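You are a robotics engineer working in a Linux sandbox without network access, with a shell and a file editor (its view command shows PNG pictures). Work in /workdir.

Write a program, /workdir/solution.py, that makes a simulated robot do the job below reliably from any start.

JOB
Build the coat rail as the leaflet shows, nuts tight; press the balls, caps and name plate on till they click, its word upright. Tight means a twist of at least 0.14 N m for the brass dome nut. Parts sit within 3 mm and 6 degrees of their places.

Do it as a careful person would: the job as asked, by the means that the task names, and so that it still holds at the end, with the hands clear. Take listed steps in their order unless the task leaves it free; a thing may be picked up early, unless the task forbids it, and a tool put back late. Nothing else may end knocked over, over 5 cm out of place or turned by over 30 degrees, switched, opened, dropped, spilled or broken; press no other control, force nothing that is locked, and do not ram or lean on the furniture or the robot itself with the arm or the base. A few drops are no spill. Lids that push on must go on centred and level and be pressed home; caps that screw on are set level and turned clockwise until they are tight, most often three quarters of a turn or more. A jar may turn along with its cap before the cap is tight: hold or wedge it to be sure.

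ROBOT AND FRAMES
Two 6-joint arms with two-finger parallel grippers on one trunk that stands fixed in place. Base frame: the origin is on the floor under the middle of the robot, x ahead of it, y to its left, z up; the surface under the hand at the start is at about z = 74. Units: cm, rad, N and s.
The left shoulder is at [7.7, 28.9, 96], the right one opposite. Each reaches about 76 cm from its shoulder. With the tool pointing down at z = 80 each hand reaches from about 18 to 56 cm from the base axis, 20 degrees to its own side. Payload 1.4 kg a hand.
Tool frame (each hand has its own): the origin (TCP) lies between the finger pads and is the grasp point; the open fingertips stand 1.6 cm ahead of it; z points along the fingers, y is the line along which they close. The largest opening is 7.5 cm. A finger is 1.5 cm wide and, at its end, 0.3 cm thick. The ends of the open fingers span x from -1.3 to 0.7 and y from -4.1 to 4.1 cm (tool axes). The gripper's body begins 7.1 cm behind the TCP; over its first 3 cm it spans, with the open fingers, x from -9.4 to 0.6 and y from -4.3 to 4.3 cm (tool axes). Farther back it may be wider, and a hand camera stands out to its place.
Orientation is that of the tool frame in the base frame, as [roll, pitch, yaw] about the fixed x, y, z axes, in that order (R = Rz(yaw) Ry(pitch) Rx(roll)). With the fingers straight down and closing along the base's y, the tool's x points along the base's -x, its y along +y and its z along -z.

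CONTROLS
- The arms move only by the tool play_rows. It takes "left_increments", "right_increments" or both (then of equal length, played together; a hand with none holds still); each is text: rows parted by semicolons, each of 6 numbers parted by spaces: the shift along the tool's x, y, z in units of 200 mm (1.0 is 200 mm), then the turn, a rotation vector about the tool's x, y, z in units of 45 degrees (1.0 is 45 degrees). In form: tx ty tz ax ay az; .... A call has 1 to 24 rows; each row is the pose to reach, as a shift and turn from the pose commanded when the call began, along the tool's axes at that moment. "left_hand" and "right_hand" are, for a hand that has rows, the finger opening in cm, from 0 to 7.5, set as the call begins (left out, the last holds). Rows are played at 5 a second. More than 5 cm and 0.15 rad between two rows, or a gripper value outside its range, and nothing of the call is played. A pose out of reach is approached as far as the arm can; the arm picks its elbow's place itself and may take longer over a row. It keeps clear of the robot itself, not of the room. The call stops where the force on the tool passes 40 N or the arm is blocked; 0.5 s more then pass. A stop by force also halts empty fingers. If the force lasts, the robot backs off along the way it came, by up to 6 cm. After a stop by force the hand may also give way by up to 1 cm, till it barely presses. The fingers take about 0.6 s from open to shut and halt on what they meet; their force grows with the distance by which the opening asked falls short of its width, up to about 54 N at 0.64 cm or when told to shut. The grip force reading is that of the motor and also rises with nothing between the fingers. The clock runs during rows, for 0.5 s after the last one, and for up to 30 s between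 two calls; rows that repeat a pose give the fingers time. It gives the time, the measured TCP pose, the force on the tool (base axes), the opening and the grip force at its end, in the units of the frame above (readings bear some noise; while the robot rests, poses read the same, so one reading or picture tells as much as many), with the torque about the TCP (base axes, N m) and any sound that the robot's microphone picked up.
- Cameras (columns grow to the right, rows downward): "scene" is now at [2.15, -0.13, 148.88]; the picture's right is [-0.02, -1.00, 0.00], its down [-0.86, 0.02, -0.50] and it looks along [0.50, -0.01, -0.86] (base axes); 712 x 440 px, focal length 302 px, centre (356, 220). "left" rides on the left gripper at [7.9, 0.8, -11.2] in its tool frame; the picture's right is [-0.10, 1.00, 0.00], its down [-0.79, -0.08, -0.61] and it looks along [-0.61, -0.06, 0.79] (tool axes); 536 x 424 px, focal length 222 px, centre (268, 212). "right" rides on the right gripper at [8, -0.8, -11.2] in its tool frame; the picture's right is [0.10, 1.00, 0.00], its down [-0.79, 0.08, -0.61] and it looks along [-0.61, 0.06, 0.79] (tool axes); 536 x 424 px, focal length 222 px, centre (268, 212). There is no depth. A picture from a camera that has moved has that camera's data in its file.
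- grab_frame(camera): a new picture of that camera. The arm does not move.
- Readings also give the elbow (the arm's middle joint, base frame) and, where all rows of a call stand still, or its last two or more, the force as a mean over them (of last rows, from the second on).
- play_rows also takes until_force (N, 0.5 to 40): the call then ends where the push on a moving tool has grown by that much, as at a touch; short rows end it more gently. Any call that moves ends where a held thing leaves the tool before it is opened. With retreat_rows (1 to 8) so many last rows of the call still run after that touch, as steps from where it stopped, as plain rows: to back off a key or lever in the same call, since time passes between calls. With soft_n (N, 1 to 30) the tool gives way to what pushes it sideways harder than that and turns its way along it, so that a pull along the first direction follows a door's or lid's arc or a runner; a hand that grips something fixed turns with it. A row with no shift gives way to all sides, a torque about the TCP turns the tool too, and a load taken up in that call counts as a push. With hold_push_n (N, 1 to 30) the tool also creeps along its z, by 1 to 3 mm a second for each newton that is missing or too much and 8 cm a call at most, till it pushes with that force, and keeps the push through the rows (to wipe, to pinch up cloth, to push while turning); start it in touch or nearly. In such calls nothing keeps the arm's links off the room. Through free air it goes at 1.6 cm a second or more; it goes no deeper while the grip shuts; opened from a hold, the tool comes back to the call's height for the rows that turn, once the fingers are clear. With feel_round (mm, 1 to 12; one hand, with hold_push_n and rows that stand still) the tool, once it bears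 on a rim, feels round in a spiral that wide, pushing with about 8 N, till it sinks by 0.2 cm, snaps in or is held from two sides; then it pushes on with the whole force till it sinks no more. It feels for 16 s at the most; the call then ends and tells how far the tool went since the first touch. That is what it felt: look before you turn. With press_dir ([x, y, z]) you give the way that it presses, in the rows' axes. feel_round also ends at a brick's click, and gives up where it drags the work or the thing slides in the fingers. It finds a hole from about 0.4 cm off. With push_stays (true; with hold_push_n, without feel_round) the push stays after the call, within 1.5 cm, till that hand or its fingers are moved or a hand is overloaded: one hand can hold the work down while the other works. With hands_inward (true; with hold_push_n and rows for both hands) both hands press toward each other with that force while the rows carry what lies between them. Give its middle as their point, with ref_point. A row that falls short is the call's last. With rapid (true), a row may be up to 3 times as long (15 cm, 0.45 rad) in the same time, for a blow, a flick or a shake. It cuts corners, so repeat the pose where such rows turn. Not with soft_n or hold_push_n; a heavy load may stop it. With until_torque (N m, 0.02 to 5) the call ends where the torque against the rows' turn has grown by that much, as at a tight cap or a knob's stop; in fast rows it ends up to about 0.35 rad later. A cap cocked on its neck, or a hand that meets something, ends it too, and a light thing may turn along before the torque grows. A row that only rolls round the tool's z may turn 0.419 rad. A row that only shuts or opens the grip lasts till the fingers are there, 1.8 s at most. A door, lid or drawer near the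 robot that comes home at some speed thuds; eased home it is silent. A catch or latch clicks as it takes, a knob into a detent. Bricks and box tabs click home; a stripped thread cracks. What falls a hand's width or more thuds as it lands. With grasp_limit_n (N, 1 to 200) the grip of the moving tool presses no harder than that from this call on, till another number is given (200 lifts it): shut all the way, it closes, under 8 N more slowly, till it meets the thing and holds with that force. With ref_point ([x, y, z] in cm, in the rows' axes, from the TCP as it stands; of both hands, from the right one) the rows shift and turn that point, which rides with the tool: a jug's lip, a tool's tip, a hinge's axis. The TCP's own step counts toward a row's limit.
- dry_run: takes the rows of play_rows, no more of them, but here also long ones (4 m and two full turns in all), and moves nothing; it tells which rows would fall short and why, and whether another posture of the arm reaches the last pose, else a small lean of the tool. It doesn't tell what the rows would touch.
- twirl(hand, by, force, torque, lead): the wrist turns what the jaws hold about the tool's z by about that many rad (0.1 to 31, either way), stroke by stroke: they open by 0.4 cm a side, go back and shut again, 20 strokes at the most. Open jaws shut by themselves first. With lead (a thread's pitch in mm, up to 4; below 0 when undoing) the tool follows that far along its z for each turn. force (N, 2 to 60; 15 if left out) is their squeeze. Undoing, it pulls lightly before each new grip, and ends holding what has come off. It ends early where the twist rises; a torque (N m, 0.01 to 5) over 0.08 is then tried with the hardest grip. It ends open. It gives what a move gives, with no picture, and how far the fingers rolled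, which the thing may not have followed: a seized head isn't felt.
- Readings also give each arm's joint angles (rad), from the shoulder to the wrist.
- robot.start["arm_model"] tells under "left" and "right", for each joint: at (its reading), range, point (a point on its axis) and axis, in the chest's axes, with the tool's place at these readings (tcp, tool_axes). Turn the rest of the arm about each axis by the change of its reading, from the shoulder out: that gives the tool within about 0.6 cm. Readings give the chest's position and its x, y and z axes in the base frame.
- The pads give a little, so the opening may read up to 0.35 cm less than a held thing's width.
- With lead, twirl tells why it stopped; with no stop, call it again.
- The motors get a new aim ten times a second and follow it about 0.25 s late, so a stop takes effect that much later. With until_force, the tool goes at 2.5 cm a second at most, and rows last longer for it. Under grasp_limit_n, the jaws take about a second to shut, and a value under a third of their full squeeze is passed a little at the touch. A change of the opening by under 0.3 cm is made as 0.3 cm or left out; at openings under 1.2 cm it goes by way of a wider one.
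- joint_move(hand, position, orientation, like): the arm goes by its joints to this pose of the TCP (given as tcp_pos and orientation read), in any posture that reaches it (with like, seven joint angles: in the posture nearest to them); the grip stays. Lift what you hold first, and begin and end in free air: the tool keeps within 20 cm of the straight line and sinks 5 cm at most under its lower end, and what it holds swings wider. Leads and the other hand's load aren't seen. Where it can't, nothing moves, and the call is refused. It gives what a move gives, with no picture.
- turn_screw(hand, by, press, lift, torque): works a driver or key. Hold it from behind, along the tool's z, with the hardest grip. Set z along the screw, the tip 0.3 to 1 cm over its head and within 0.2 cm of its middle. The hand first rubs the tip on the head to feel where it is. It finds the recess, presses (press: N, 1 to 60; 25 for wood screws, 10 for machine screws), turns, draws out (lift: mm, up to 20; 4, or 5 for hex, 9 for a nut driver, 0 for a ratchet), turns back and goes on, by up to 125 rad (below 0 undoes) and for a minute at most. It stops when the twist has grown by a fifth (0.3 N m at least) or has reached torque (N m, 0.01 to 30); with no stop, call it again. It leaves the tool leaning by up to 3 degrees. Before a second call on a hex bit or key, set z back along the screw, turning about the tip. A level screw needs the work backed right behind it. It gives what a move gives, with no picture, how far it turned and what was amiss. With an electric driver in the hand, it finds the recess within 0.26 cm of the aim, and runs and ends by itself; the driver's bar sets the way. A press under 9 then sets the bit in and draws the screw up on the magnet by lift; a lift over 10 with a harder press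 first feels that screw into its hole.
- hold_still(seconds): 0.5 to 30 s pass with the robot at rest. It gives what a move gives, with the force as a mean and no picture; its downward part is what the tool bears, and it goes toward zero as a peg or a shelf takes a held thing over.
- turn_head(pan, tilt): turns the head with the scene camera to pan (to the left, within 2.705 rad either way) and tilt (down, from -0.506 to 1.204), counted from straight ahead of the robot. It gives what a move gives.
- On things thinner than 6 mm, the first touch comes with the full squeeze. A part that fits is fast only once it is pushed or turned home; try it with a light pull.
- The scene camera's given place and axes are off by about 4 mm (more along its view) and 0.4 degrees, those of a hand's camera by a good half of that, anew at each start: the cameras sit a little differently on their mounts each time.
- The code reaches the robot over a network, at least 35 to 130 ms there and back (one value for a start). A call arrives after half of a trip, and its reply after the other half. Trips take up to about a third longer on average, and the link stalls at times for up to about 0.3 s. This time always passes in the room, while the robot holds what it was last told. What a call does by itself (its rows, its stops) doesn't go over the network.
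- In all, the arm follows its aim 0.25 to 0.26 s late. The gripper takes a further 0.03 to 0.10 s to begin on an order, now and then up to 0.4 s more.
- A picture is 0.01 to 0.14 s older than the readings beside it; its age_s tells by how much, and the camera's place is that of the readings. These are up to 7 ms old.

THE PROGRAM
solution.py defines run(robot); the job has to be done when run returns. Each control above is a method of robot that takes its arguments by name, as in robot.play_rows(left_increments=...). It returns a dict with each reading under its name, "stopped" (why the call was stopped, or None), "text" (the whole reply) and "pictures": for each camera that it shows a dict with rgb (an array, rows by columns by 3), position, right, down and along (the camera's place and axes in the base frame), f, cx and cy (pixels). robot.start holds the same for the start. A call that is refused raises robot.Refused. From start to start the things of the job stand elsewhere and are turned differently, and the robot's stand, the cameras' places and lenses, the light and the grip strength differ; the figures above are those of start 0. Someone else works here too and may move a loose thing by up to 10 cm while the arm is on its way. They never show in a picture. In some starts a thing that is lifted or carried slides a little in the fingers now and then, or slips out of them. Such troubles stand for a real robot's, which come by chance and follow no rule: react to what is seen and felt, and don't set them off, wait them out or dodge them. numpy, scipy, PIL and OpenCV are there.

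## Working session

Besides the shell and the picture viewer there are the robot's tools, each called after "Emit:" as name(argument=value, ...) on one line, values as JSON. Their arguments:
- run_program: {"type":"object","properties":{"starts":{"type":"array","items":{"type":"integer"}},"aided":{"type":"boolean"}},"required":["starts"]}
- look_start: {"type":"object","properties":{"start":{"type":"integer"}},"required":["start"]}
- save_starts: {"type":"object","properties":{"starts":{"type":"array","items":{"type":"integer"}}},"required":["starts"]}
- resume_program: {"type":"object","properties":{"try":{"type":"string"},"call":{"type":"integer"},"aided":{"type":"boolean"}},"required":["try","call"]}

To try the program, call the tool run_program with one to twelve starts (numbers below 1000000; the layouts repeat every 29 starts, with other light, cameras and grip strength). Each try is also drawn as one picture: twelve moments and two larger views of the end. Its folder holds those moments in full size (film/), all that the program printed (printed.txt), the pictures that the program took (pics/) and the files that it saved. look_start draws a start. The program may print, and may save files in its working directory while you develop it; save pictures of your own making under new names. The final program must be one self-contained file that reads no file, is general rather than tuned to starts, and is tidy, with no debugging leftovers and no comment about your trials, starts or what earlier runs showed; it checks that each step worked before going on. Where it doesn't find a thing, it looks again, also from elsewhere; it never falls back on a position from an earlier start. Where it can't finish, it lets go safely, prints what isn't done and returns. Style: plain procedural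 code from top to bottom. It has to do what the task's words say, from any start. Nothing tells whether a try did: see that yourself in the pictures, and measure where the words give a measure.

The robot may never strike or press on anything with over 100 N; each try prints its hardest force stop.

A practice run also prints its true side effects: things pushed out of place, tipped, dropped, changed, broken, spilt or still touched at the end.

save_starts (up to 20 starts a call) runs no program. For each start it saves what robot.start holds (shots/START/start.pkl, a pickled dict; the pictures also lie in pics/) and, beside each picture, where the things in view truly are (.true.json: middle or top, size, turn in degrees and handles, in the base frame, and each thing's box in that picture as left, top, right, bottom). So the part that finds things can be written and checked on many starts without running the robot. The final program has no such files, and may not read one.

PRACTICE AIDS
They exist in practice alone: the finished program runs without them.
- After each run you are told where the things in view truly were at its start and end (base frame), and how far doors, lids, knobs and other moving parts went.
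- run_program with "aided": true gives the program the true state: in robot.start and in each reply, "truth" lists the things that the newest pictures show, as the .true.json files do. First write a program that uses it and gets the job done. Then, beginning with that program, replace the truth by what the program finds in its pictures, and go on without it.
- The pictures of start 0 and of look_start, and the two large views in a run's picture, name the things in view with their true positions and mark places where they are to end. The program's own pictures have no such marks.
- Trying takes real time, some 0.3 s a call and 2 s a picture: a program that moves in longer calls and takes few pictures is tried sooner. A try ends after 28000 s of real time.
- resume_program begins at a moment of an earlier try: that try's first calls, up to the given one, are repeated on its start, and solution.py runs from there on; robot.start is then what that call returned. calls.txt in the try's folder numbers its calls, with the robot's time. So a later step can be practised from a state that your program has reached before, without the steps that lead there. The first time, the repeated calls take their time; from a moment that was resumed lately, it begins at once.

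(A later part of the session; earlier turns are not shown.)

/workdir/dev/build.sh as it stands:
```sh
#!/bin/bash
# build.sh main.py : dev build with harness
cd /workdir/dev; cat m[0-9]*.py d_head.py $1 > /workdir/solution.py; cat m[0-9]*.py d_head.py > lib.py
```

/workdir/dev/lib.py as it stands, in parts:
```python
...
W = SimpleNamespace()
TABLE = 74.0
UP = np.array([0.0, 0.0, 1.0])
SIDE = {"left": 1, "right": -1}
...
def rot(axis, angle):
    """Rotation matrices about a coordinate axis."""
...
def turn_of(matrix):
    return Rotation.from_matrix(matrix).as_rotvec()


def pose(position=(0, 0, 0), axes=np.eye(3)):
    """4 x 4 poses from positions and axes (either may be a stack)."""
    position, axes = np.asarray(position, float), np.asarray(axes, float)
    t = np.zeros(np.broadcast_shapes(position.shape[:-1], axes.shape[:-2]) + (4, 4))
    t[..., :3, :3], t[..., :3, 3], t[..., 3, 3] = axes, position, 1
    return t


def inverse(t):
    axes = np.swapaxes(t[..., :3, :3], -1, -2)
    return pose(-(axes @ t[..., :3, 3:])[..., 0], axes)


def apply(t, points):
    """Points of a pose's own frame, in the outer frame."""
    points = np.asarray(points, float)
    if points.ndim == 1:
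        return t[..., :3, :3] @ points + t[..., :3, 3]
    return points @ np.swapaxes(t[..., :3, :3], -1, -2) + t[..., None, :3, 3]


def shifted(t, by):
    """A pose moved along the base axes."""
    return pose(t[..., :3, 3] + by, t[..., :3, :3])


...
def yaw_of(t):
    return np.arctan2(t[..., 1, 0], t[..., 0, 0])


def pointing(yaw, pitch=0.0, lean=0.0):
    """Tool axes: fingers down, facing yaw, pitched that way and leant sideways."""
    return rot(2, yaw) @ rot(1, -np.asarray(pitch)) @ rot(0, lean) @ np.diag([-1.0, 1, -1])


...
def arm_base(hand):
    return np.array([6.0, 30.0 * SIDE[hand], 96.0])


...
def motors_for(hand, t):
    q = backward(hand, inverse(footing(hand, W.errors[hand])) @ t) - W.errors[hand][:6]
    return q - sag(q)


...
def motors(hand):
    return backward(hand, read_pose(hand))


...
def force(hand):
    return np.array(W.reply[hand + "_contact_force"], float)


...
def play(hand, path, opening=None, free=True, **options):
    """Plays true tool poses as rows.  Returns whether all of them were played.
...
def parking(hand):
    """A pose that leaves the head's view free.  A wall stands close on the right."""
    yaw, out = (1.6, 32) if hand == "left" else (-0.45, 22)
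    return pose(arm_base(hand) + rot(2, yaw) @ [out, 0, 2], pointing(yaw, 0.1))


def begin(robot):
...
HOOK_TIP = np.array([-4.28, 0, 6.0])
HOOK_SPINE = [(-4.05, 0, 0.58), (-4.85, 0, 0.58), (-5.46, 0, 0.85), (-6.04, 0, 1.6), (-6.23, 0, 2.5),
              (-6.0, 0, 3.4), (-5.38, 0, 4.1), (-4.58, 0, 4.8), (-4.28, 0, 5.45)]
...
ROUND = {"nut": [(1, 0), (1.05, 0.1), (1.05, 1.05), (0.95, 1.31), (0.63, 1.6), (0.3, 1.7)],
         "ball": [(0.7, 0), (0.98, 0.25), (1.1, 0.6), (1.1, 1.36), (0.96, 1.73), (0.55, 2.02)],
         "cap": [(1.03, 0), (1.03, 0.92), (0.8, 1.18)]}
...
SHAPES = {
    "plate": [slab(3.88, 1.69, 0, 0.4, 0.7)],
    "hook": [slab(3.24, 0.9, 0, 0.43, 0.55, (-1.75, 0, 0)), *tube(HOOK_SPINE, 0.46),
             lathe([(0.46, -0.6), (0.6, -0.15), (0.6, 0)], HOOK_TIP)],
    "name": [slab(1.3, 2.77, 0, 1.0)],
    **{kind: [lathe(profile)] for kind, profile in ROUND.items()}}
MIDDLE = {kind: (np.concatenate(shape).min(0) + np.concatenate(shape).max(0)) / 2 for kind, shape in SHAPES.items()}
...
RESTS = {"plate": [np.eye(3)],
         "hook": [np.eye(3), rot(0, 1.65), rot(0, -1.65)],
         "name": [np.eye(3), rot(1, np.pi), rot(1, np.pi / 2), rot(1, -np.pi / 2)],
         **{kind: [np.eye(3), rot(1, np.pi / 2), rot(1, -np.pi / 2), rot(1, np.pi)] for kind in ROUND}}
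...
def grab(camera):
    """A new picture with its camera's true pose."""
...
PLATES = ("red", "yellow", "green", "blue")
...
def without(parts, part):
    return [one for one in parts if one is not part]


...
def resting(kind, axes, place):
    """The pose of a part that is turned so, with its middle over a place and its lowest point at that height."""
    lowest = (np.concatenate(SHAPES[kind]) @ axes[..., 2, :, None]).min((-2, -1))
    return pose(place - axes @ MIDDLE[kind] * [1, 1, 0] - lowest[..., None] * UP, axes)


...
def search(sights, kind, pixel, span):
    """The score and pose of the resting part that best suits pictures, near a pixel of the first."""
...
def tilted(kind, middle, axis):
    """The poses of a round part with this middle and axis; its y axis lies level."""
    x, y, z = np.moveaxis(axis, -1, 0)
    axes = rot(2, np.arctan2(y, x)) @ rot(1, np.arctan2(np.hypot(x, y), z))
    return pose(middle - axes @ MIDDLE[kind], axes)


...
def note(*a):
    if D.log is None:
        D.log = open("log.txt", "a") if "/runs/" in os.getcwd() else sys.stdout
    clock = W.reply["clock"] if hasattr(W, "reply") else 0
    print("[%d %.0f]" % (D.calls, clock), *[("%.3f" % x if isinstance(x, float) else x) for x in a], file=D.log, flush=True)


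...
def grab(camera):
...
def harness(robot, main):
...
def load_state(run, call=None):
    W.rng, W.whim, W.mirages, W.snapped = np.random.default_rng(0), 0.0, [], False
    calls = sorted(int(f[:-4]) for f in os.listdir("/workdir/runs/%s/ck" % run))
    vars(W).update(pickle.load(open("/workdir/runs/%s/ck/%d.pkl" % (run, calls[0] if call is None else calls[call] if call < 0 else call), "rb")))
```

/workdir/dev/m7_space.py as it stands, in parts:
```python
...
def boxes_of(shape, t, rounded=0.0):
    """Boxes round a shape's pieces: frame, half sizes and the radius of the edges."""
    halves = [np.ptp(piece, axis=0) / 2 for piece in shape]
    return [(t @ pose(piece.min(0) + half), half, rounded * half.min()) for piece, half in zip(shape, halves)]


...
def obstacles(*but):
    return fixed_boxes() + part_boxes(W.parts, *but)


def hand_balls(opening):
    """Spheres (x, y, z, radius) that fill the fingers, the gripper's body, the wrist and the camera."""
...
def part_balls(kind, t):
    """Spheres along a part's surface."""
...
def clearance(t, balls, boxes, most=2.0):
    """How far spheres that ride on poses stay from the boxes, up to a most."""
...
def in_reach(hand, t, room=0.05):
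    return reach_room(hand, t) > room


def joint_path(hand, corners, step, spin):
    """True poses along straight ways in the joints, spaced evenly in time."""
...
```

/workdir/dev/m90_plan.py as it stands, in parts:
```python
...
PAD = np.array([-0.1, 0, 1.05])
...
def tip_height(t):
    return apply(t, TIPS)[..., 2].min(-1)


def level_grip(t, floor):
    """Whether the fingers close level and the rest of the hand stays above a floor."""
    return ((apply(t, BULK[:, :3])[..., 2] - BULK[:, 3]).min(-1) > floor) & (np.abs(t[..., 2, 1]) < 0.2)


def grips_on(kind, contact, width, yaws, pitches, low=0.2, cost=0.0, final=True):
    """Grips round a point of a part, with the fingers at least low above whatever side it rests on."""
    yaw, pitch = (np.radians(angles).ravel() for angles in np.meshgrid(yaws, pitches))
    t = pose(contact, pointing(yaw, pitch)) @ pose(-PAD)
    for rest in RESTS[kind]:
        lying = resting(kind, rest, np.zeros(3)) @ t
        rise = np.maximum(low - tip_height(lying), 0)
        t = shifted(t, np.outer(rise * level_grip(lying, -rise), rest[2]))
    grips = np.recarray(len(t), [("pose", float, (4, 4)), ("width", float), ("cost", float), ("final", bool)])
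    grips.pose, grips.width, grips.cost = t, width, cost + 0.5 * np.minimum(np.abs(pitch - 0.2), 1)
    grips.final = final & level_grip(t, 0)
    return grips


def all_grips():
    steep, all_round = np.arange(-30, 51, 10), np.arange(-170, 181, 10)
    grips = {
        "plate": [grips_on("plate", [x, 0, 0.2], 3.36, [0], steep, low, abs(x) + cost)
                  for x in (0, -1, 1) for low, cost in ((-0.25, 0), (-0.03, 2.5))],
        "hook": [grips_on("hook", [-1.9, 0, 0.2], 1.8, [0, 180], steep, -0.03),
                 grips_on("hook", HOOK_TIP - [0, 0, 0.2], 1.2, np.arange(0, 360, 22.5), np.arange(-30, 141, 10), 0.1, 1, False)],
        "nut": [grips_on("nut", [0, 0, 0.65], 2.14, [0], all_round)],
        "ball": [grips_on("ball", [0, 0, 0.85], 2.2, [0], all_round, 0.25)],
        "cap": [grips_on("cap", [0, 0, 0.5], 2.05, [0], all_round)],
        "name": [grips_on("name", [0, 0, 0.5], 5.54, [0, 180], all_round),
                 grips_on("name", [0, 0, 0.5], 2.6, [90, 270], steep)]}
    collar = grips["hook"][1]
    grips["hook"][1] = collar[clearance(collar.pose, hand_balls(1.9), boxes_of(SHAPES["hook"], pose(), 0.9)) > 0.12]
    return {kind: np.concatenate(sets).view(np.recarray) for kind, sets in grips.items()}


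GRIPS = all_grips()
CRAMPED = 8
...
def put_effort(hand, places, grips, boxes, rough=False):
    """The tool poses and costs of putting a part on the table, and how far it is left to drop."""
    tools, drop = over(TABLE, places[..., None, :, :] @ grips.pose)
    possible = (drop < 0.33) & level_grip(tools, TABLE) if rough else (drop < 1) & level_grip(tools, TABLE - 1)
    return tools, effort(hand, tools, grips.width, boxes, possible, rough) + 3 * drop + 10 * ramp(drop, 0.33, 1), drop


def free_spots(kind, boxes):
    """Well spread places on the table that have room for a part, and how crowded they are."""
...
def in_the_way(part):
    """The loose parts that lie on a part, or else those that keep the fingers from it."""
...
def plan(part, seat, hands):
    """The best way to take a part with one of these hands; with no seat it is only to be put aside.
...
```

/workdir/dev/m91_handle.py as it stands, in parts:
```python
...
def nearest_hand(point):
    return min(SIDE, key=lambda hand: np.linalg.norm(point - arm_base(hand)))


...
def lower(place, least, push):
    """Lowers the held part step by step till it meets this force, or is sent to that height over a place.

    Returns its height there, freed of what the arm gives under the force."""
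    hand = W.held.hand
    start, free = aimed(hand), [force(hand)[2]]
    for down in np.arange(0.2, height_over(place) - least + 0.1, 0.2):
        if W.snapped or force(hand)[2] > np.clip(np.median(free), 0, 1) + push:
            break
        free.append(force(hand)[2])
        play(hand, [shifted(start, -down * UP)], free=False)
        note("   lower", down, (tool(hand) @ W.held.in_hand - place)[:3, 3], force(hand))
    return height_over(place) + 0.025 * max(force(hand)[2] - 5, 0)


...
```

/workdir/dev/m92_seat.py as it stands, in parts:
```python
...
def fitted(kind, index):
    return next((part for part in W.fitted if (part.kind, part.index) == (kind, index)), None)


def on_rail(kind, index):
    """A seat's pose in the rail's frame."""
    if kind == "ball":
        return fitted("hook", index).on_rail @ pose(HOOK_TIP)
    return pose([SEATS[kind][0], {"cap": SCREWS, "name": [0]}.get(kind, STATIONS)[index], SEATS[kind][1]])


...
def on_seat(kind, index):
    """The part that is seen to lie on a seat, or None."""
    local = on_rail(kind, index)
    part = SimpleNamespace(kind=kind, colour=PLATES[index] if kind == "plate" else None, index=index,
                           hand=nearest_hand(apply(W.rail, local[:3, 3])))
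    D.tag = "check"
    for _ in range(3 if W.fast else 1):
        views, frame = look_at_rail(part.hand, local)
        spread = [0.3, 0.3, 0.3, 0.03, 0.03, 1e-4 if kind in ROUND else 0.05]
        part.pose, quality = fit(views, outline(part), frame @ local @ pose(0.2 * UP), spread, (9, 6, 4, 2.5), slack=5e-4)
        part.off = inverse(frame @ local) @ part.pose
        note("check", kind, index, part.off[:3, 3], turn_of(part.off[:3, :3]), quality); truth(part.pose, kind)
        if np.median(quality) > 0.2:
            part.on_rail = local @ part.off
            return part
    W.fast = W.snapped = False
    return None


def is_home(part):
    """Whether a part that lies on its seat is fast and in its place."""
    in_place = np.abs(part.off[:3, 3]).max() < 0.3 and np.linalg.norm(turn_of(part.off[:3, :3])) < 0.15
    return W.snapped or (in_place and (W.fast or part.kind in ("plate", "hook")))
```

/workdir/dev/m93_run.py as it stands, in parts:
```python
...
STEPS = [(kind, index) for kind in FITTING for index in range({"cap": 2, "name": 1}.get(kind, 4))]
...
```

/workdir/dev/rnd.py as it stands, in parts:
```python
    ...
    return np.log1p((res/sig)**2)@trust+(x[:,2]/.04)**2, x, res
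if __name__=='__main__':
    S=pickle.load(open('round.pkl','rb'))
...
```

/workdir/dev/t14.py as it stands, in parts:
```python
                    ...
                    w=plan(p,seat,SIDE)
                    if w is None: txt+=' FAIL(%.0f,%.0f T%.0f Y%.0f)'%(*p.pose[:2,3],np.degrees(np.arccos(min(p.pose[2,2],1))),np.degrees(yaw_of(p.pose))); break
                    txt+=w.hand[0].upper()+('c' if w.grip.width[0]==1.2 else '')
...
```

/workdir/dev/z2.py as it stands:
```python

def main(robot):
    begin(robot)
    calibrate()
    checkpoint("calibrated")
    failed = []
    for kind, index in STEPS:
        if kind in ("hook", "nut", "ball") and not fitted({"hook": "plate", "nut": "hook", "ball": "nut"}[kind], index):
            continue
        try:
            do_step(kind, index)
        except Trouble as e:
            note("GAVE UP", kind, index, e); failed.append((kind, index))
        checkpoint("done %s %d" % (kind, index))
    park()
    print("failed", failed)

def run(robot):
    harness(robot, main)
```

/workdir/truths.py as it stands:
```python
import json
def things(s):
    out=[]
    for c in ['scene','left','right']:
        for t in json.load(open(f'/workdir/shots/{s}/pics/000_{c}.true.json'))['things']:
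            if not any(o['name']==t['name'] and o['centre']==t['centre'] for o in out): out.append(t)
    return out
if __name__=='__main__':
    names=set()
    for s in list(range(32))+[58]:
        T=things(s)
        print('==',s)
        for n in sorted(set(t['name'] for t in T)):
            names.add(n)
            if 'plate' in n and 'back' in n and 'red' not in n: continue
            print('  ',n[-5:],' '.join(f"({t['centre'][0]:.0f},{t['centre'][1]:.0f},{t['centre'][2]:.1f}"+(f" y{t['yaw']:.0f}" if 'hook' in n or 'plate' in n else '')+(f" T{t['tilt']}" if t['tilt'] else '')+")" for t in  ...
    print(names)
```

```bash
cd /workdir/dev; export OMP_NUM_THREADS=1 OPENBLAS_NUM_THREADS=1; cat > ed.py <<'E'
def sub(f,a,b,n=1):
    s=open(f).read(); assert s.count(a)>=1,(f,a); open(f,'w').write(s.replace(a,b) if n==0 else s.replace(a,b,n))
def cut(f,start,end,new):
    s=open(f).read(); i=s.index(start); j=s.index(end,i) if end else len(s); open(f,'w').write(s[:i]+new+s[j:])
E
python3 - <<'E'
from ed import *
sub('m91_handle.py','if W.snapped or force(hand)[2] > np.clip','if force(hand)[2] > np.clip')
sub('m92_seat.py','range(3 if W.fast else 1)','range(3 if W.fast or W.snapped else 1)')
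sub('m92_seat.py','''    return W.snapped or (in_place and (W.fast or part.kind in ("plate", "hook")))''','''    return W.snapped if part.kind in ("ball", "cap", "name") else in_place and (W.fast or part.kind != "nut")''')
E
./build.sh z2.py; cat > t47.py <<'E'
from dv import *
import glob
def simulate(p,seat,n=8):
    txt=''
    for k in range(n):
        w=plan(p,seat,SIDE)
        if w is None: return False,txt+' FAIL(%.0f,%.0f T%.0f Y%.0f)'%(*p.pose[:2,3],np.degrees(np.arccos(min(p.pose[2,2],1))),np.degrees(yaw_of(p.pose)))
        txt+=w.hand[0].upper()+('c' if w.grip.width[0]==1.2 else '')
        if w.places is None: return True,txt+'%d'%np.round(np.degrees(np.arctan2(-w.grip.pose[0,2,0],-w.grip.pose[0,2,2])))+'(%.1f)'%w.cost
        tools,c,_=put_effort(w.hand,w.places,w.grip,obstacles(p)); c=c[:,0]+w.onward
        if not np.isfinite(c.min()): return False,txt+' NOPUT'
        P=w.places[c.argmin()]; kind=p.kind; ax=P[:3,2]*[1,1,abs(P[2,2])>.5] if kind in ROUND else None
        if kind in ROUND and abs(P[2,2])>.5: ax=ax*UP+1e-9
        p.pose=resting(kind,tilted(kind,np.zeros(3),ax)[:3,:3],apply(P,MIDDLE[kind])*[1,1,0]+TABLE*UP) if kind in ROUND else P
    return False,txt+' LOOP'
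if __name__=='__main__':
  print(len(GRIPS['hook']))
  for run,call in (('029_start23',421),('029_start28',None)):
    load_state(run,call); W.whim=0; W.held=None; rng=np.random.default_rng(1); base=[p for p in W.parts]
    for i in range(12):
        while True:
            c=np.array([rng.uniform(24,62),rng.uniform(-40,75),TABLE])
            t=resting('hook',rot(2,rng.uniform(0,6.3))@RESTS['hook'][rng.integers(1,3)],c)
            W.parts=base
            if np.linalg.norm((c-arm_base(nearest_hand(c)))[:2])<62 and clearance(pose(.3*UP),part_balls('hook',t),obstacles())>0.1: break
        p=SimpleNamespace(kind='hook',colour=None,pose=t); W.parts=base+[p]; t0=time.time()
        print(c[:2].round(),'r%.0f'%np.linalg.norm((c-arm_base(nearest_hand(c)))[:2]),simulate(p,W.rail@on_rail('hook',3))[1],'%.0fs'%(time.time()-t0),flush=True)
E
python3 t47.py
```

```text
178
[43. 69.] r54  FAIL(47,70 T95 Y52) 0s
[36.  9.] r37  FAIL(34,5 T95 Y-61) 0s
[30. 72.] r48  FAIL(28,68 T95 Y-174) 0s
[ 59. -35.] r53  FAIL(56,-33 T95 Y-169) 0s
[ 34. -39.] r30  FAIL(35,-43 T95 Y-127) 0s
[51. 56.] r52  FAIL(48,58 T95 Y102) 0s
[48. 53.] r48  FAIL(51,55 T95 Y-12) 0s
[ 46. -37.] r41  FAIL(48,-41 T95 Y-117) 0s
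[59. 55.] r59  FAIL(63,56 T95 Y-40) 0s
[33. 48.] r33  FAIL(37,50 T95 Y76) 0s
[ 56. -33.] r50  FAIL(59,-34 T95 Y-62) 0s
[31.  6.] r35  FAIL(33,3 T95 Y2) 0s
[43. 69.] r54  FAIL(47,70 T95 Y52) 0s
[30. 72.] r48  FAIL(28,68 T95 Y-174) 0s
[48. 49.] r46  FAIL(48,45 T95 Y-139) 0s
[ 59. -35.] r53  FAIL(56,-33 T95 Y-169) 0s
[43. 47.] r41  FAIL(47,47 T95 Y53) 0s
[55. 39.] r50  FAIL(53,35 T95 Y-76) 0s
[ 34. -39.] r30  FAIL(35,-43 T95 Y-127) 0s
[48. 53.] r48  FAIL(51,55 T95 Y-12) 0s
[ 46. -37.] r41  FAIL(48,-41 T95 Y-117) 0s
[59. 55.] r59  FAIL(63,56 T95 Y-40) 0s
[33. 48.] r33  FAIL(37,50 T95 Y76) 0s
[38. 43.] r35  FAIL(39,40 T95 Y-124) 0s
```

```bash
cd /workdir/dev; export OMP_NUM_THREADS=1 OPENBLAS_NUM_THREADS=1; cat > t48.py <<'E'
from dv import *
P=np.arange(-30,141,10)
for dz in (-0.2,0.1):
  for yaw in (90,270):
    g=grips_on("hook", HOOK_TIP+[0,0,dz],1.2,[yaw],P,0.1,1,False)
    print(dz,yaw)
    print(' self',clearance(g.pose,hand_balls(1.9),boxes_of(SHAPES["hook"],pose(),0.9)).round(2))
    for r in range(3):
        l=resting('hook',RESTS['hook'][r],np.zeros(3))@g.pose
        print('  rest',r,level_grip(l,0)*1,tip_height(l).round(1)[level_grip(l,0)])
    print(' pad',(apply(g.pose,PAD)-HOOK_TIP).round(2)[::3].tolist())
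E
python3 t48.py
```

```text
-0.2 90
 self [ 0.01  0.08  0.13  0.17  0.13  0.11 -0.01 -0.13 -0.21 -0.12 -0.21 -0.17 -0.09 -0.07 -0.04 -0.09 -0.13 -0.17]
  rest 0 [1 1 1 1 1 1 1 1 1 1 0 0 0 0 0 0 0 0] [4.9 5.  5.1 5.2 5.1 5.  4.9 4.9 4.8 4.8]
  rest 1 [0 0 0 0 0 0 0 0 0 0 0 0 0 0 0 0 0 0] []
  rest 2 [0 0 0 0 0 0 0 0 0 1 1 1 1 1 1 1 1 1] [0.1 0.1 0.1 0.1 0.1 0.1 0.1 0.1 0.1]
 pad [[0.0, 0.0, -0.2], [0.0, 0.0, -0.2], [0.0, 0.0, -0.2], [0.0, -0.39, -0.23], [0.0, -0.1, -0.21], [0.0, -0.33, -0.23]]
-0.2 270
 self [ 0.01  0.08  0.13  0.17  0.13  0.11 -0.01 -0.13 -0.21 -0.12 -0.21 -0.17 -0.09 -0.07 -0.04 -0.09 -0.13 -0.17]
  rest 0 [1 1 1 1 1 1 1 1 1 1 0 0 0 0 0 0 0 0] [4.9 5.  5.1 5.2 5.1 5.  4.9 4.9 4.8 4.8]
  rest 1 [0 0 0 0 0 0 0 0 0 1 1 1 1 1 1 1 1 1] [0.1 0.1 0.1 0.1 0.1 0.1 0.1 0.1 0.1]
  rest 2 [0 0 0 0 0 0 0 0 0 0 0 0 0 0 0 0 0 0] []
 pad [[0.0, 0.0, -0.2], [0.0, 0.0, -0.2], [0.0, 0.0, -0.2], [0.0, 0.39, -0.23], [0.0, 0.1, -0.21], [0.0, 0.33, -0.23]]
0.1 90
 self [0.24 0.35 0.35 0.35 0.35 0.35 0.24 0.14 0.09 0.13 0.08 0.13 0.21 0.22 0.2  0.16 0.12 0.07]
  rest 0 [1 1 1 1 1 1 1 1 1 1 1 0 0 0 0 0 0 0] [5.2 5.3 5.4 5.5 5.4 5.3 5.2 5.2 5.1 5.1 5.1]
  rest 1 [0 0 0 0 0 0 0 0 0 0 0 0 0 0 0 0 0 0] []
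  rest 2 [0 0 0 0 0 0 0 0 0 1 1 1 1 1 1 1 1 1] [0.1 0.1 0.1 0.1 0.1 0.1 0.1 0.1 0.1]
 pad [[0.0, 0.0, 0.1], [0.0, 0.0, 0.1], [0.0, 0.0, 0.1], [0.0, -0.42, 0.07], [0.0, -0.12, 0.09], [0.0, -0.35, 0.07]]
0.1 270
 self [0.24 0.35 0.35 0.35 0.35 0.35 0.24 0.14 0.09 0.13 0.08 0.13 0.21 0.22 0.2  0.16 0.12 0.07]
  rest 0 [1 1 1 1 1 1 1 1 1 1 1 0 0 0 0 0 0 0] [5.2 5.3 5.4 5.5 5.4 5.3 5.2 5.2 5.1 5.1 5.1]
  rest 1 [0 0 0 0 0 0 0 0 0 1 1 1 1 1 1 1 1 1] [0.1 0.1 0.1 0.1 0.1 0.1 0.1 0.1 0.1]
  rest 2 [0 0 0 0 0 0 0 0 0 0 0 0 0 0 0 0 0 0] []
 pad [[0.0, 0.0, 0.1], [0.0, 0.0, 0.1], [0.0, 0.0, 0.1], [0.0, 0.42, 0.07], [0.0, 0.12, 0.09], [0.0, 0.35, 0.07]]
```

```bash
cd /workdir/dev; export OMP_NUM_THREADS=1 OPENBLAS_NUM_THREADS=1; python3 - <<'E'
from ed import *
sub('m90_plan.py','''np.arange(0, 360, 22.5), np.arange(-30, 141, 10), 0.1, 1, False)],''','''np.arange(0, 360, 22.5), np.arange(-30, 81, 10), 0.1, 1, False),
                 grips_on("hook", HOOK_TIP + [0, 0, 0.1], 1.2, [90, 270], np.r_[-140:-39:10, 60:141:10], 0.1, 1, False)],''')
sub('m90_plan.py','''    grips["hook"][1] = collar[clearance(collar.pose, hand_balls(1.9), boxes_of(SHAPES["hook"], pose(), 0.9)) > 0.12]
''','''    grips["hook"][1] = collar[clearance(collar.pose, hand_balls(1.9), boxes_of(SHAPES["hook"], pose(), 0.9)) > 0.1]
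''')
E
./build.sh z2.py;python3 t47.py
```

```text
196
[43. 69.] r54 LcLcL10(0.0) 1s
[36.  9.] r37 RcRcR40(0.2) 1s
[30. 72.] r48 LcLcL20(0.1) 1s
[ 59. -35.] r53 RcRcR40(0.2) 1s
[ 34. -39.] r30 RcRcR40(0.2) 1s
[51. 56.] r52 LcLcL20(0.1) 1s
[48. 53.] r48 LcL10(0.0) 1s
[ 46. -37.] r41 RcR40(0.2) 1s
[59. 55.] r59 LcL10(0.0) 1s
[33. 48.] r33 LcLcL10(0.0) 1s
[ 56. -33.] r50 RcR40(0.2) 1s
[31.  6.] r35 RcRcR40(0.2) 1s
[43. 69.] r54  FAIL(47,70 T95 Y52) 0s
[30. 72.] r48 LcLcL20(0.1) 1s
[48. 49.] r46 LcL20(0.1) 1s
[ 59. -35.] r53  FAIL(56,-33 T95 Y-169) 0s
[43. 47.] r41 LcLcLcL40(0.3) 2s
[55. 39.] r50 LcLcL40(0.3) 1s
[ 34. -39.] r30 RcRcR30(0.2) 1s
[48. 53.] r48 LcL20(0.1) 1s
[ 46. -37.] r41 RcRcR30(0.2) 1s
[59. 55.] r59  FAIL(63,56 T95 Y-40) 0s
[33. 48.] r33 LcLcL40(0.3) 1s
[38. 43.] r35 LcL20(0.1) 1s
```

```bash
cd /workdir/dev; export OMP_NUM_THREADS=1 OPENBLAS_NUM_THREADS=1; python3 - <<'E'
from ed import *
cut('m90_plan.py','def grips_on(','GRIPS = all','''def grips_on(kind, contact, width, yaws, pitches, low=0.2, cost=0.0, final=True, slant=0.0):
    """Grips round a point of a part, with the fingers at least low above whatever side it rests on."""
    yaw, pitch = (np.radians(angles).ravel() for angles in np.meshgrid(yaws, pitches))
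    t = pose(contact, rot(1, slant) @ pointing(yaw, pitch)) @ pose(-PAD)
    for rest in RESTS[kind]:
        lying = resting(kind, rest, np.zeros(3)) @ t
        rise = np.maximum(low - tip_height(lying), 0)
        t = shifted(t, np.outer(rise * level_grip(lying, -rise), rest[2]))
    grips = np.recarray(len(t), [("pose", float, (4, 4)), ("width", float), ("cost", float), ("final", bool)])
    grips.pose, grips.width, grips.cost = t, width, cost + 0.5 * np.minimum(np.abs(pitch - 0.2), 1)
    grips.final = final & level_grip(t, 0)
    return grips


def all_grips():
    steep, all_round, sideways = np.arange(-30, 51, 10), np.arange(-170, 181, 10), np.r_[-140:-39:10, 60:141:10]
    collar = grips_on("hook", HOOK_TIP - [0, 0, 0.2], 1.2, np.arange(0, 360, 22.5), np.arange(-30, 81, 10), 0.1, 1, False)
    grips = {
        "plate": [grips_on("plate", [x, 0, 0.2], 3.36, [0], steep, low, abs(x) + cost)
                  for x in (0, -1, 1) for low, cost in ((-0.25, 0), (-0.03, 2.5))],
        "hook": [grips_on("hook", [-1.9, 0, 0.2], 1.8, [0, 180], steep, -0.03),
                 collar[clearance(collar.pose, hand_balls(1.9), boxes_of(SHAPES["hook"], pose(), 0.9)) > 0.1],
                 grips_on("hook", HOOK_TIP + [0, 0, 0.1], 1.2, [90, 270], sideways, 0.1, 1, False),
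                 *(grips_on("hook", HOOK_SPINE[i], 0.95, [90, 270], sideways, 0.1, 2, False, slant) for i, slant in ((6, 0.8), (2, -0.9)))],
        "nut": [grips_on("nut", [0, 0, 0.65], 2.14, [0], all_round)],
        "ball": [grips_on("ball", [0, 0, 0.85], 2.2, [0], all_round, 0.25)],
        "cap": [grips_on("cap", [0, 0, 0.5], 2.05, [0], all_round)],
        "name": [grips_on("name", [0, 0, 0.5], 5.54, [0, 180], all_round),
                 grips_on("name", [0, 0, 0.5], 2.6, [90, 270], steep)]}
    return {kind: np.concatenate(sets).view(np.recarray) for kind, sets in grips.items()}


''')
E
./build.sh z2.py; sed -i "s/('c' if w.grip.width\[0\]==1.2 else '')/{1.2:'c',.95:'n'}.get(w.grip.width[0],'')/" t47.py; python3 t47.py
```

```text
276
[43. 69.] r54 LcLcL10(0.0) 2s
[36.  9.] r37 RcRcR40(0.2) 2s
[30. 72.] r48 LcLcL20(0.1) 2s
[ 59. -35.] r53 RcRcR40(0.2) 2s
[ 34. -39.] r30 RcRcR40(0.2) 2s
[51. 56.] r52 LcLcL20(0.1) 2s
[48. 53.] r48 LcL10(0.0) 1s
[ 46. -37.] r41 RcR40(0.2) 1s
[59. 55.] r59 LcL10(0.0) 1s
[33. 48.] r33 LcLcL10(0.0) 2s
[ 56. -33.] r50 RcR40(0.2) 1s
[31.  6.] r35 RcRcR40(0.2) 2s
[43. 69.] r54 LnLcL40(0.3) 2s
[30. 72.] r48 LcLcL20(0.1) 2s
[48. 49.] r46 LcL20(0.1) 1s
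[ 59. -35.] r53 RnRcR10(0.0) 2s
[43. 47.] r41 LnLcL40(0.3) 2s
[55. 39.] r50 LcLcL40(0.3) 2s
[ 34. -39.] r30 RcRcR30(0.2) 2s
[48. 53.] r48 LcL20(0.1) 1s
[ 46. -37.] r41 RnRcR30(0.2) 1s
[59. 55.] r59 LnLcL20(0.1) 2s
[33. 48.] r33 LcLcL40(0.3) 1s
[38. 43.] r35 LcL20(0.1) 1s
```

```bash
cd /workdir/dev; export OMP_NUM_THREADS=1 OPENBLAS_NUM_THREADS=1; cat > t14.py <<'E'
from t47 import *
for s in sys.argv[1].split(','):
    run=sorted(glob.glob('/workdir/runs/02[389]_start%s'%s))[-1].split('/')[-1]; load_state(run); W.rng=np.random.default_rng(0); W.whim=0; W.held=None
    T=things(int(s)); out=[]; t0=time.time()
    W.parts=[p for p in W.parts if p.kind not in ('nut','ball')]
    for a in T:
        for kind in ('nut','ball'):
            if kind in a['name']: W.parts.append(SimpleNamespace(kind=kind,colour=None,pose=tilted(kind,np.array(a['centre']),rot(2,np.radians(a['yaw']))@rot(1,np.radians(a['tilt']))@UP)))
    for kind,k in STEPS:
        if kind=='ball' and not fitted('hook',k): out.append('nohook'); continue
        local=on_rail(kind,k); seat=W.rail@local
        cands=sorted([p for p in W.parts if p.kind==kind and (kind!='plate' or p.colour==PLATES[k])],key=lambda p:np.linalg.norm((p.pose-seat)[:3,3]))
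        txt='' if cands else 'none'
        for p in cands[:1]:
            bl=in_the_way(p)
            for b in bl:
                txt+='[aside %s]'%b.kind; b.pose=resting(b.kind,np.eye(3),free_spots(b.kind,obstacles())[0][0])
            ok,t=simulate(p,seat); txt+=t
            W.parts=without(W.parts,p); p.pose,p.index,p.on_rail=seat,k,local; W.fitted.append(p)
        m=re.search(r'\(([\d.]+)\)$',txt) if (re:=__import__('re')) else None
        if not m or float(m[1])>3 or 'aside' in txt or len(txt)>14: out.append('%s%d:%s'%(kind,k,txt))
    print(s,'rail %.0f,%.0f'%tuple(W.rail[:2,3]),' '.join(out),'%.0fs'%(time.time()-t0),flush=True)
E
(python3 t14.py 0,1,2,3,4,5,6,7,8,9,10,11,12,13,14 > /tmp/a.txt 2>&1 &  python3 t14.py 15,16,17,18,19,20,21,22,23,24,25,26,27,28 > /tmp/b.txt 2>&1; wait); cat /tmp/a.txt /tmp/b.txt
```

```text
0 rail 54,10 nut2:RL30(5.2) nut3:R30(5.8) 7s
1 rail 54,19 nut3:L20(4.5) name0: FAIL(66,2 T0 Y12) 2s
2 rail 44,30 nut3:none ball3:L50(21.2) 4s
3 rail 50,25 nut0:L20(3.4) nut1:L20(3.7) nut2:L20(3.4) nut3:RL20(5.0) 2s
4 rail 54,25  2s
5 rail 44,14 plate3:L0(4.8) nut2: FAIL(20,-11 T0 Y0) ball0: FAIL(19,6 T0 Y0) 5s
6 rail 48,30 plate3:L0(4.2) ball2: FAIL(61,-14 T41 Y66) 3s
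7 rail 44,25 plate0:[aside nut]L-10(0.3) 5s
8 rail 48,30 name0: FAIL(68,3 T0 Y168) 4s
9 rail 64,10 plate3:R50(3.7) hook3: FAIL(60,51 T0 Y156) nut0:L30(6.2) nut1: FAIL(42,-16 T0 Y0) nut2: FAIL(66,-29 T0 Y0) nut3: FAIL(75,-32 T0 Y0) name0: FAIL(46,-14 T0 Y96) 2s
10 rail 59,15 plate2:[aside ball]L30(0.2) hook1: FAIL(82,48 T0 Y36) nut0:L20(4.1) nut1:RL20(4.1) nut2:RL30(6.0) nut3: FAIL(42,-33 T0 Y0) name0: FAIL(43,-4 T0 Y120) 5s
11 rail 49,20 nut0:L20(3.6) 6s
12 rail 49,30  3s
13 rail 49,20 nut3:L20(3.8) 3s
14 rail 49,15 nut2:[aside name]RRL10(2.2) nut3:L20(5.0) 8s
15 rail 44,20 plate0:[aside nut]LL10(2.5) 7s
16 rail 49,25 plate2:[aside nut]L0(0.1) 3s
17 rail 49,15 nut3:R20(3.7) 3s
18 rail 44,25  5s
19 rail 49,15 nut3:R30(5.3) 4s
20 rail 64,15 plate3:L50(3.9) nut0:L30(5.6) nut1:L30(6.2) nut2: FAIL(47,-31 T0 Y0) nut3: FAIL(51,-34 T0 Y0) ball1: FAIL(75,-16 T0 Y0) name0: FAIL(77,16 T0 Y156) 1s
21 rail 54,25 nut3:L30(5.2) 6s
22 rail 49,10 nut3:R10(3.5) 4s
23 rail 49,25  4s
24 rail 44,20 plate0:[aside ball][aside nut]L-10(1.1) plate2:L-10(4.7) nut0: FAIL(21,7 T0 Y0) 3s
25 rail 54,20 plate0:[aside nut]L10(0.1) nut2:RL20(3.5) nut3:RLL30(5.2) 4s
26 rail 44,10  3s
27 rail 54,10 nut2:RL30(5.2) nut3:R30(5.2) ball3:none 3s
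28 rail 44,10 nut3:R20(4.1) 5s
```

```bash
cd /workdir/dev; cat > x10.py <<'E'

def dry(hand, t):
    local = inverse(W.aim[hand]) @ np.array([shifted(t, [12, 0, 0]), t])
    numbers = np.c_[local[:, :3, 3] / 20, turn_of(local[:, :3, :3]) / (np.pi / 4)]
    return W.robot._r.dry_run(**{hand + "_increments": ";".join(" ".join("%.5f" % x for x in row) for row in numbers)})["text"]

def main(robot):
    begin(robot)
    play("left", joint_path("left", np.array([motors("left"), motors_for("left", parking("left"))]), 4.5, 0.14))
    for x in (26, 22, 18, 14):
        note(x, dry("right", pose([x, -5, 75.5], pointing(0.5, -0.3))))
    for pan, tilt in ((0, 1.2), (-0.9, 1.2)):
        robot.turn_head(pan=pan, tilt=tilt); grab("scene")
    for t in (pose([48, -8, 88], pointing(2.0, 0.9)), pose([35, -20, 84], pointing(2.3, 0.9))):
        if in_reach("right", t, 0):
            play("right", joint_path("right", np.array([motors("right"), motors_for("right", t)]), 4.5, 0.14)); grab("right")

def run(robot):
    harness(robot, main)
E
./build.sh x10.py
```

```text
(no output)
```

Emit:
run_program(starts=[20])

```text
start 20: the program ran to its end; ended at 11 s after 11 calls; force stops 0; side effects: none; picture: runs/030_start20/film.png
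truly, at the start (base frame, cm): red back plate middle [48.1, 15.3, 75.7], turned -80.0 degrees; swan neck hook middle [68.4, 43.3, 77.3], turned -66.0 degrees; yellow back plate middle [45.7, 29.1, 75.7], turned -80.0 degrees; swan neck hook middle [52.8, 47.3, 77.3], turned -81.0 degrees; green back plate middle [49.4, 8.4, 75.7], turned -80.0 degrees; swan neck hook middle [52.5, 40.8, 77.3], turned -89.0 degrees; blue back plate middle [46.9, 22.2, 75.7], turned -80.0 degrees; swan neck hook middle [45.2, 51.8, 77.3], turned -8.0 degrees; brass dome nut middle [47.7, -2.6, 74.9], turned 154.0 degrees; white ball middle [69.9, -34.2, 75.0], turned 80.0 degrees; brass dome nut middle [46.8, -31.2, 74.9], turned -100.0 degrees; white ball middle [57.3, -10.8, 75.0], turned 53.0 degrees; brass dome nut middle [43.2, -8.0, 74.9], turned 133.0 degrees; white ball middle [75.2, -15.7, 75.0], turned 144.0 degrees; brass dome nut middle [51.2, -33.8, 74.9], turned 0.0 degrees; white ball middle [51.2, -30.0, 75.0], turned -165.0 degrees
truly, at the end (base frame, cm): red back plate middle [48.1, 15.3, 75.7], turned -80.0 degrees; swan neck hook middle [68.4, 43.3, 77.3], turned -66.0 degrees; yellow back plate middle [45.7, 29.1, 75.7], turned -80.0 degrees; swan neck hook middle [52.8, 47.3, 77.3], turned -81.0 degrees; green back plate middle [49.4, 8.4, 75.7], turned -80.0 degrees; swan neck hook middle [52.5, 40.8, 77.3], turned -89.0 degrees; blue back plate middle [46.9, 22.2, 75.7], turned -80.0 degrees; swan neck hook middle [45.2, 51.8, 77.3], turned -8.0 degrees; brass dome nut middle [47.7, -2.6, 74.9], turned 154.0 degrees; white ball middle [69.9, -34.2, 75.0], turned 80.0 degrees; brass dome nut middle [46.8, -31.2, 74.9], turned -100.0 degrees; white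 ball middle [57.3, -10.8, 75.0], turned 53.0 degrees; brass dome nut middle [43.2, -8.0, 74.9], turned 133.0 degrees; brass dome nut middle [51.2, -33.8, 74.9], turned 0.0 degrees; white ball middle [51.2, -30.0, 75.0], turned -165.0 degrees; copper cover cap middle [64.3, -26.1, 76.3], turned -90.0 degrees
```

```bash
cd /workdir; ls; ls dev; wc -l dev/m*.py dev/d_head.py dev/z2.py dev/x10.py; cat runs/030_start20/log.txt | cut -c1-400 | head -80; ls runs/030_start20/pics
```

```text
dev
mont.py
pics
runs
shots
solution.py
start0
tile.py
truths.py
v
big0.pkl
build.sh
crops.py
d_head.py
dv.py
e1.py
e2.py
e3.py
e4.py
e5.py
e6.py
ed.py
exam.pkl
fit.py
fx.pkl
k0.py
lg.sh
lib.py
m1_base.py
m1b_shapes.py
m2_vision.py
m3_calib.py
m4_colour.py
m5_fit.py
m6_scene.py
m7_space.py
m8_examine.py
m90_plan.py
m91_handle.py
m92_seat.py
m93_run.py
old
ortho.py
pba.py
rnd.py
round.pkl
round2.pkl
round3.pkl
sfm.py
shp.py
sv.py
t1.py
t10.py
t11.py
t12.py
t13.py
t14.py
t15.py
t16.py
t17.py
t18.py
t19.py
t2.py
t20.py
t21.py
t22.py
t23.py
t24.py
t25.py
t26.py
t27.py
t3.py
t30.py
t31.py
t32.py
t33.py
t34.py
t35.py
t36.py
t37.py
t38.py
t39.py
t4.py
t40.py
t41.py
t42.py
t43.py
t44.pkl
t44.py
t45.py
t46.py
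t47.py
t48.py
t5.py
t6.py
t7.py
t8.py
t9.py
tr.sh
x0.py
x1.py
x10.py
x2.py
x3.py
x4.py
x5.py
y1.py
y2.py
y3.py
y4.py
y5.py
y6.py
z1.py
z2.py
   280 dev/m1_base.py
    85 dev/m1b_shapes.py
    69 dev/m2_vision.py
   152 dev/m3_calib.py
    44 dev/m4_colour.py
   113 dev/m5_fit.py
   211 dev/m6_scene.py
   246 dev/m7_space.py
   154 dev/m8_examine.py
   228 dev/m90_plan.py
   230 dev/m91_handle.py
   218 dev/m92_seat.py
    82 dev/m93_run.py
   111 dev/d_head.py
    19 dev/z2.py
    19 dev/x10.py
  2261 total
[1 4] 26 every row is in reach
[1 4] 22 every row is in reach
[1 4] 18 right hand would fall short: row 2 (row 2: the arm would meet the robot's body; short by 0.8 cm and 0.0 rad; no clear posture reaches the last pose from here; it does with the tool turned by [-0.122, 0.227, 0.0] rad about the base axes)
[1 4] 14 right hand would fall short: row 2 (row 2: the arm would meet the robot's body; short by 4.7 cm and 0.0 rad; no clear posture reaches the last pose from here)
[7 11] END cpu 1 real 10
000_left.json
000_left.png
000_right.json
000_right.png
000_scene.json
000_scene.png
008_scene.json
008_scene.png
010_scene.json
010_scene.png
012_right.json
012_right.png
```

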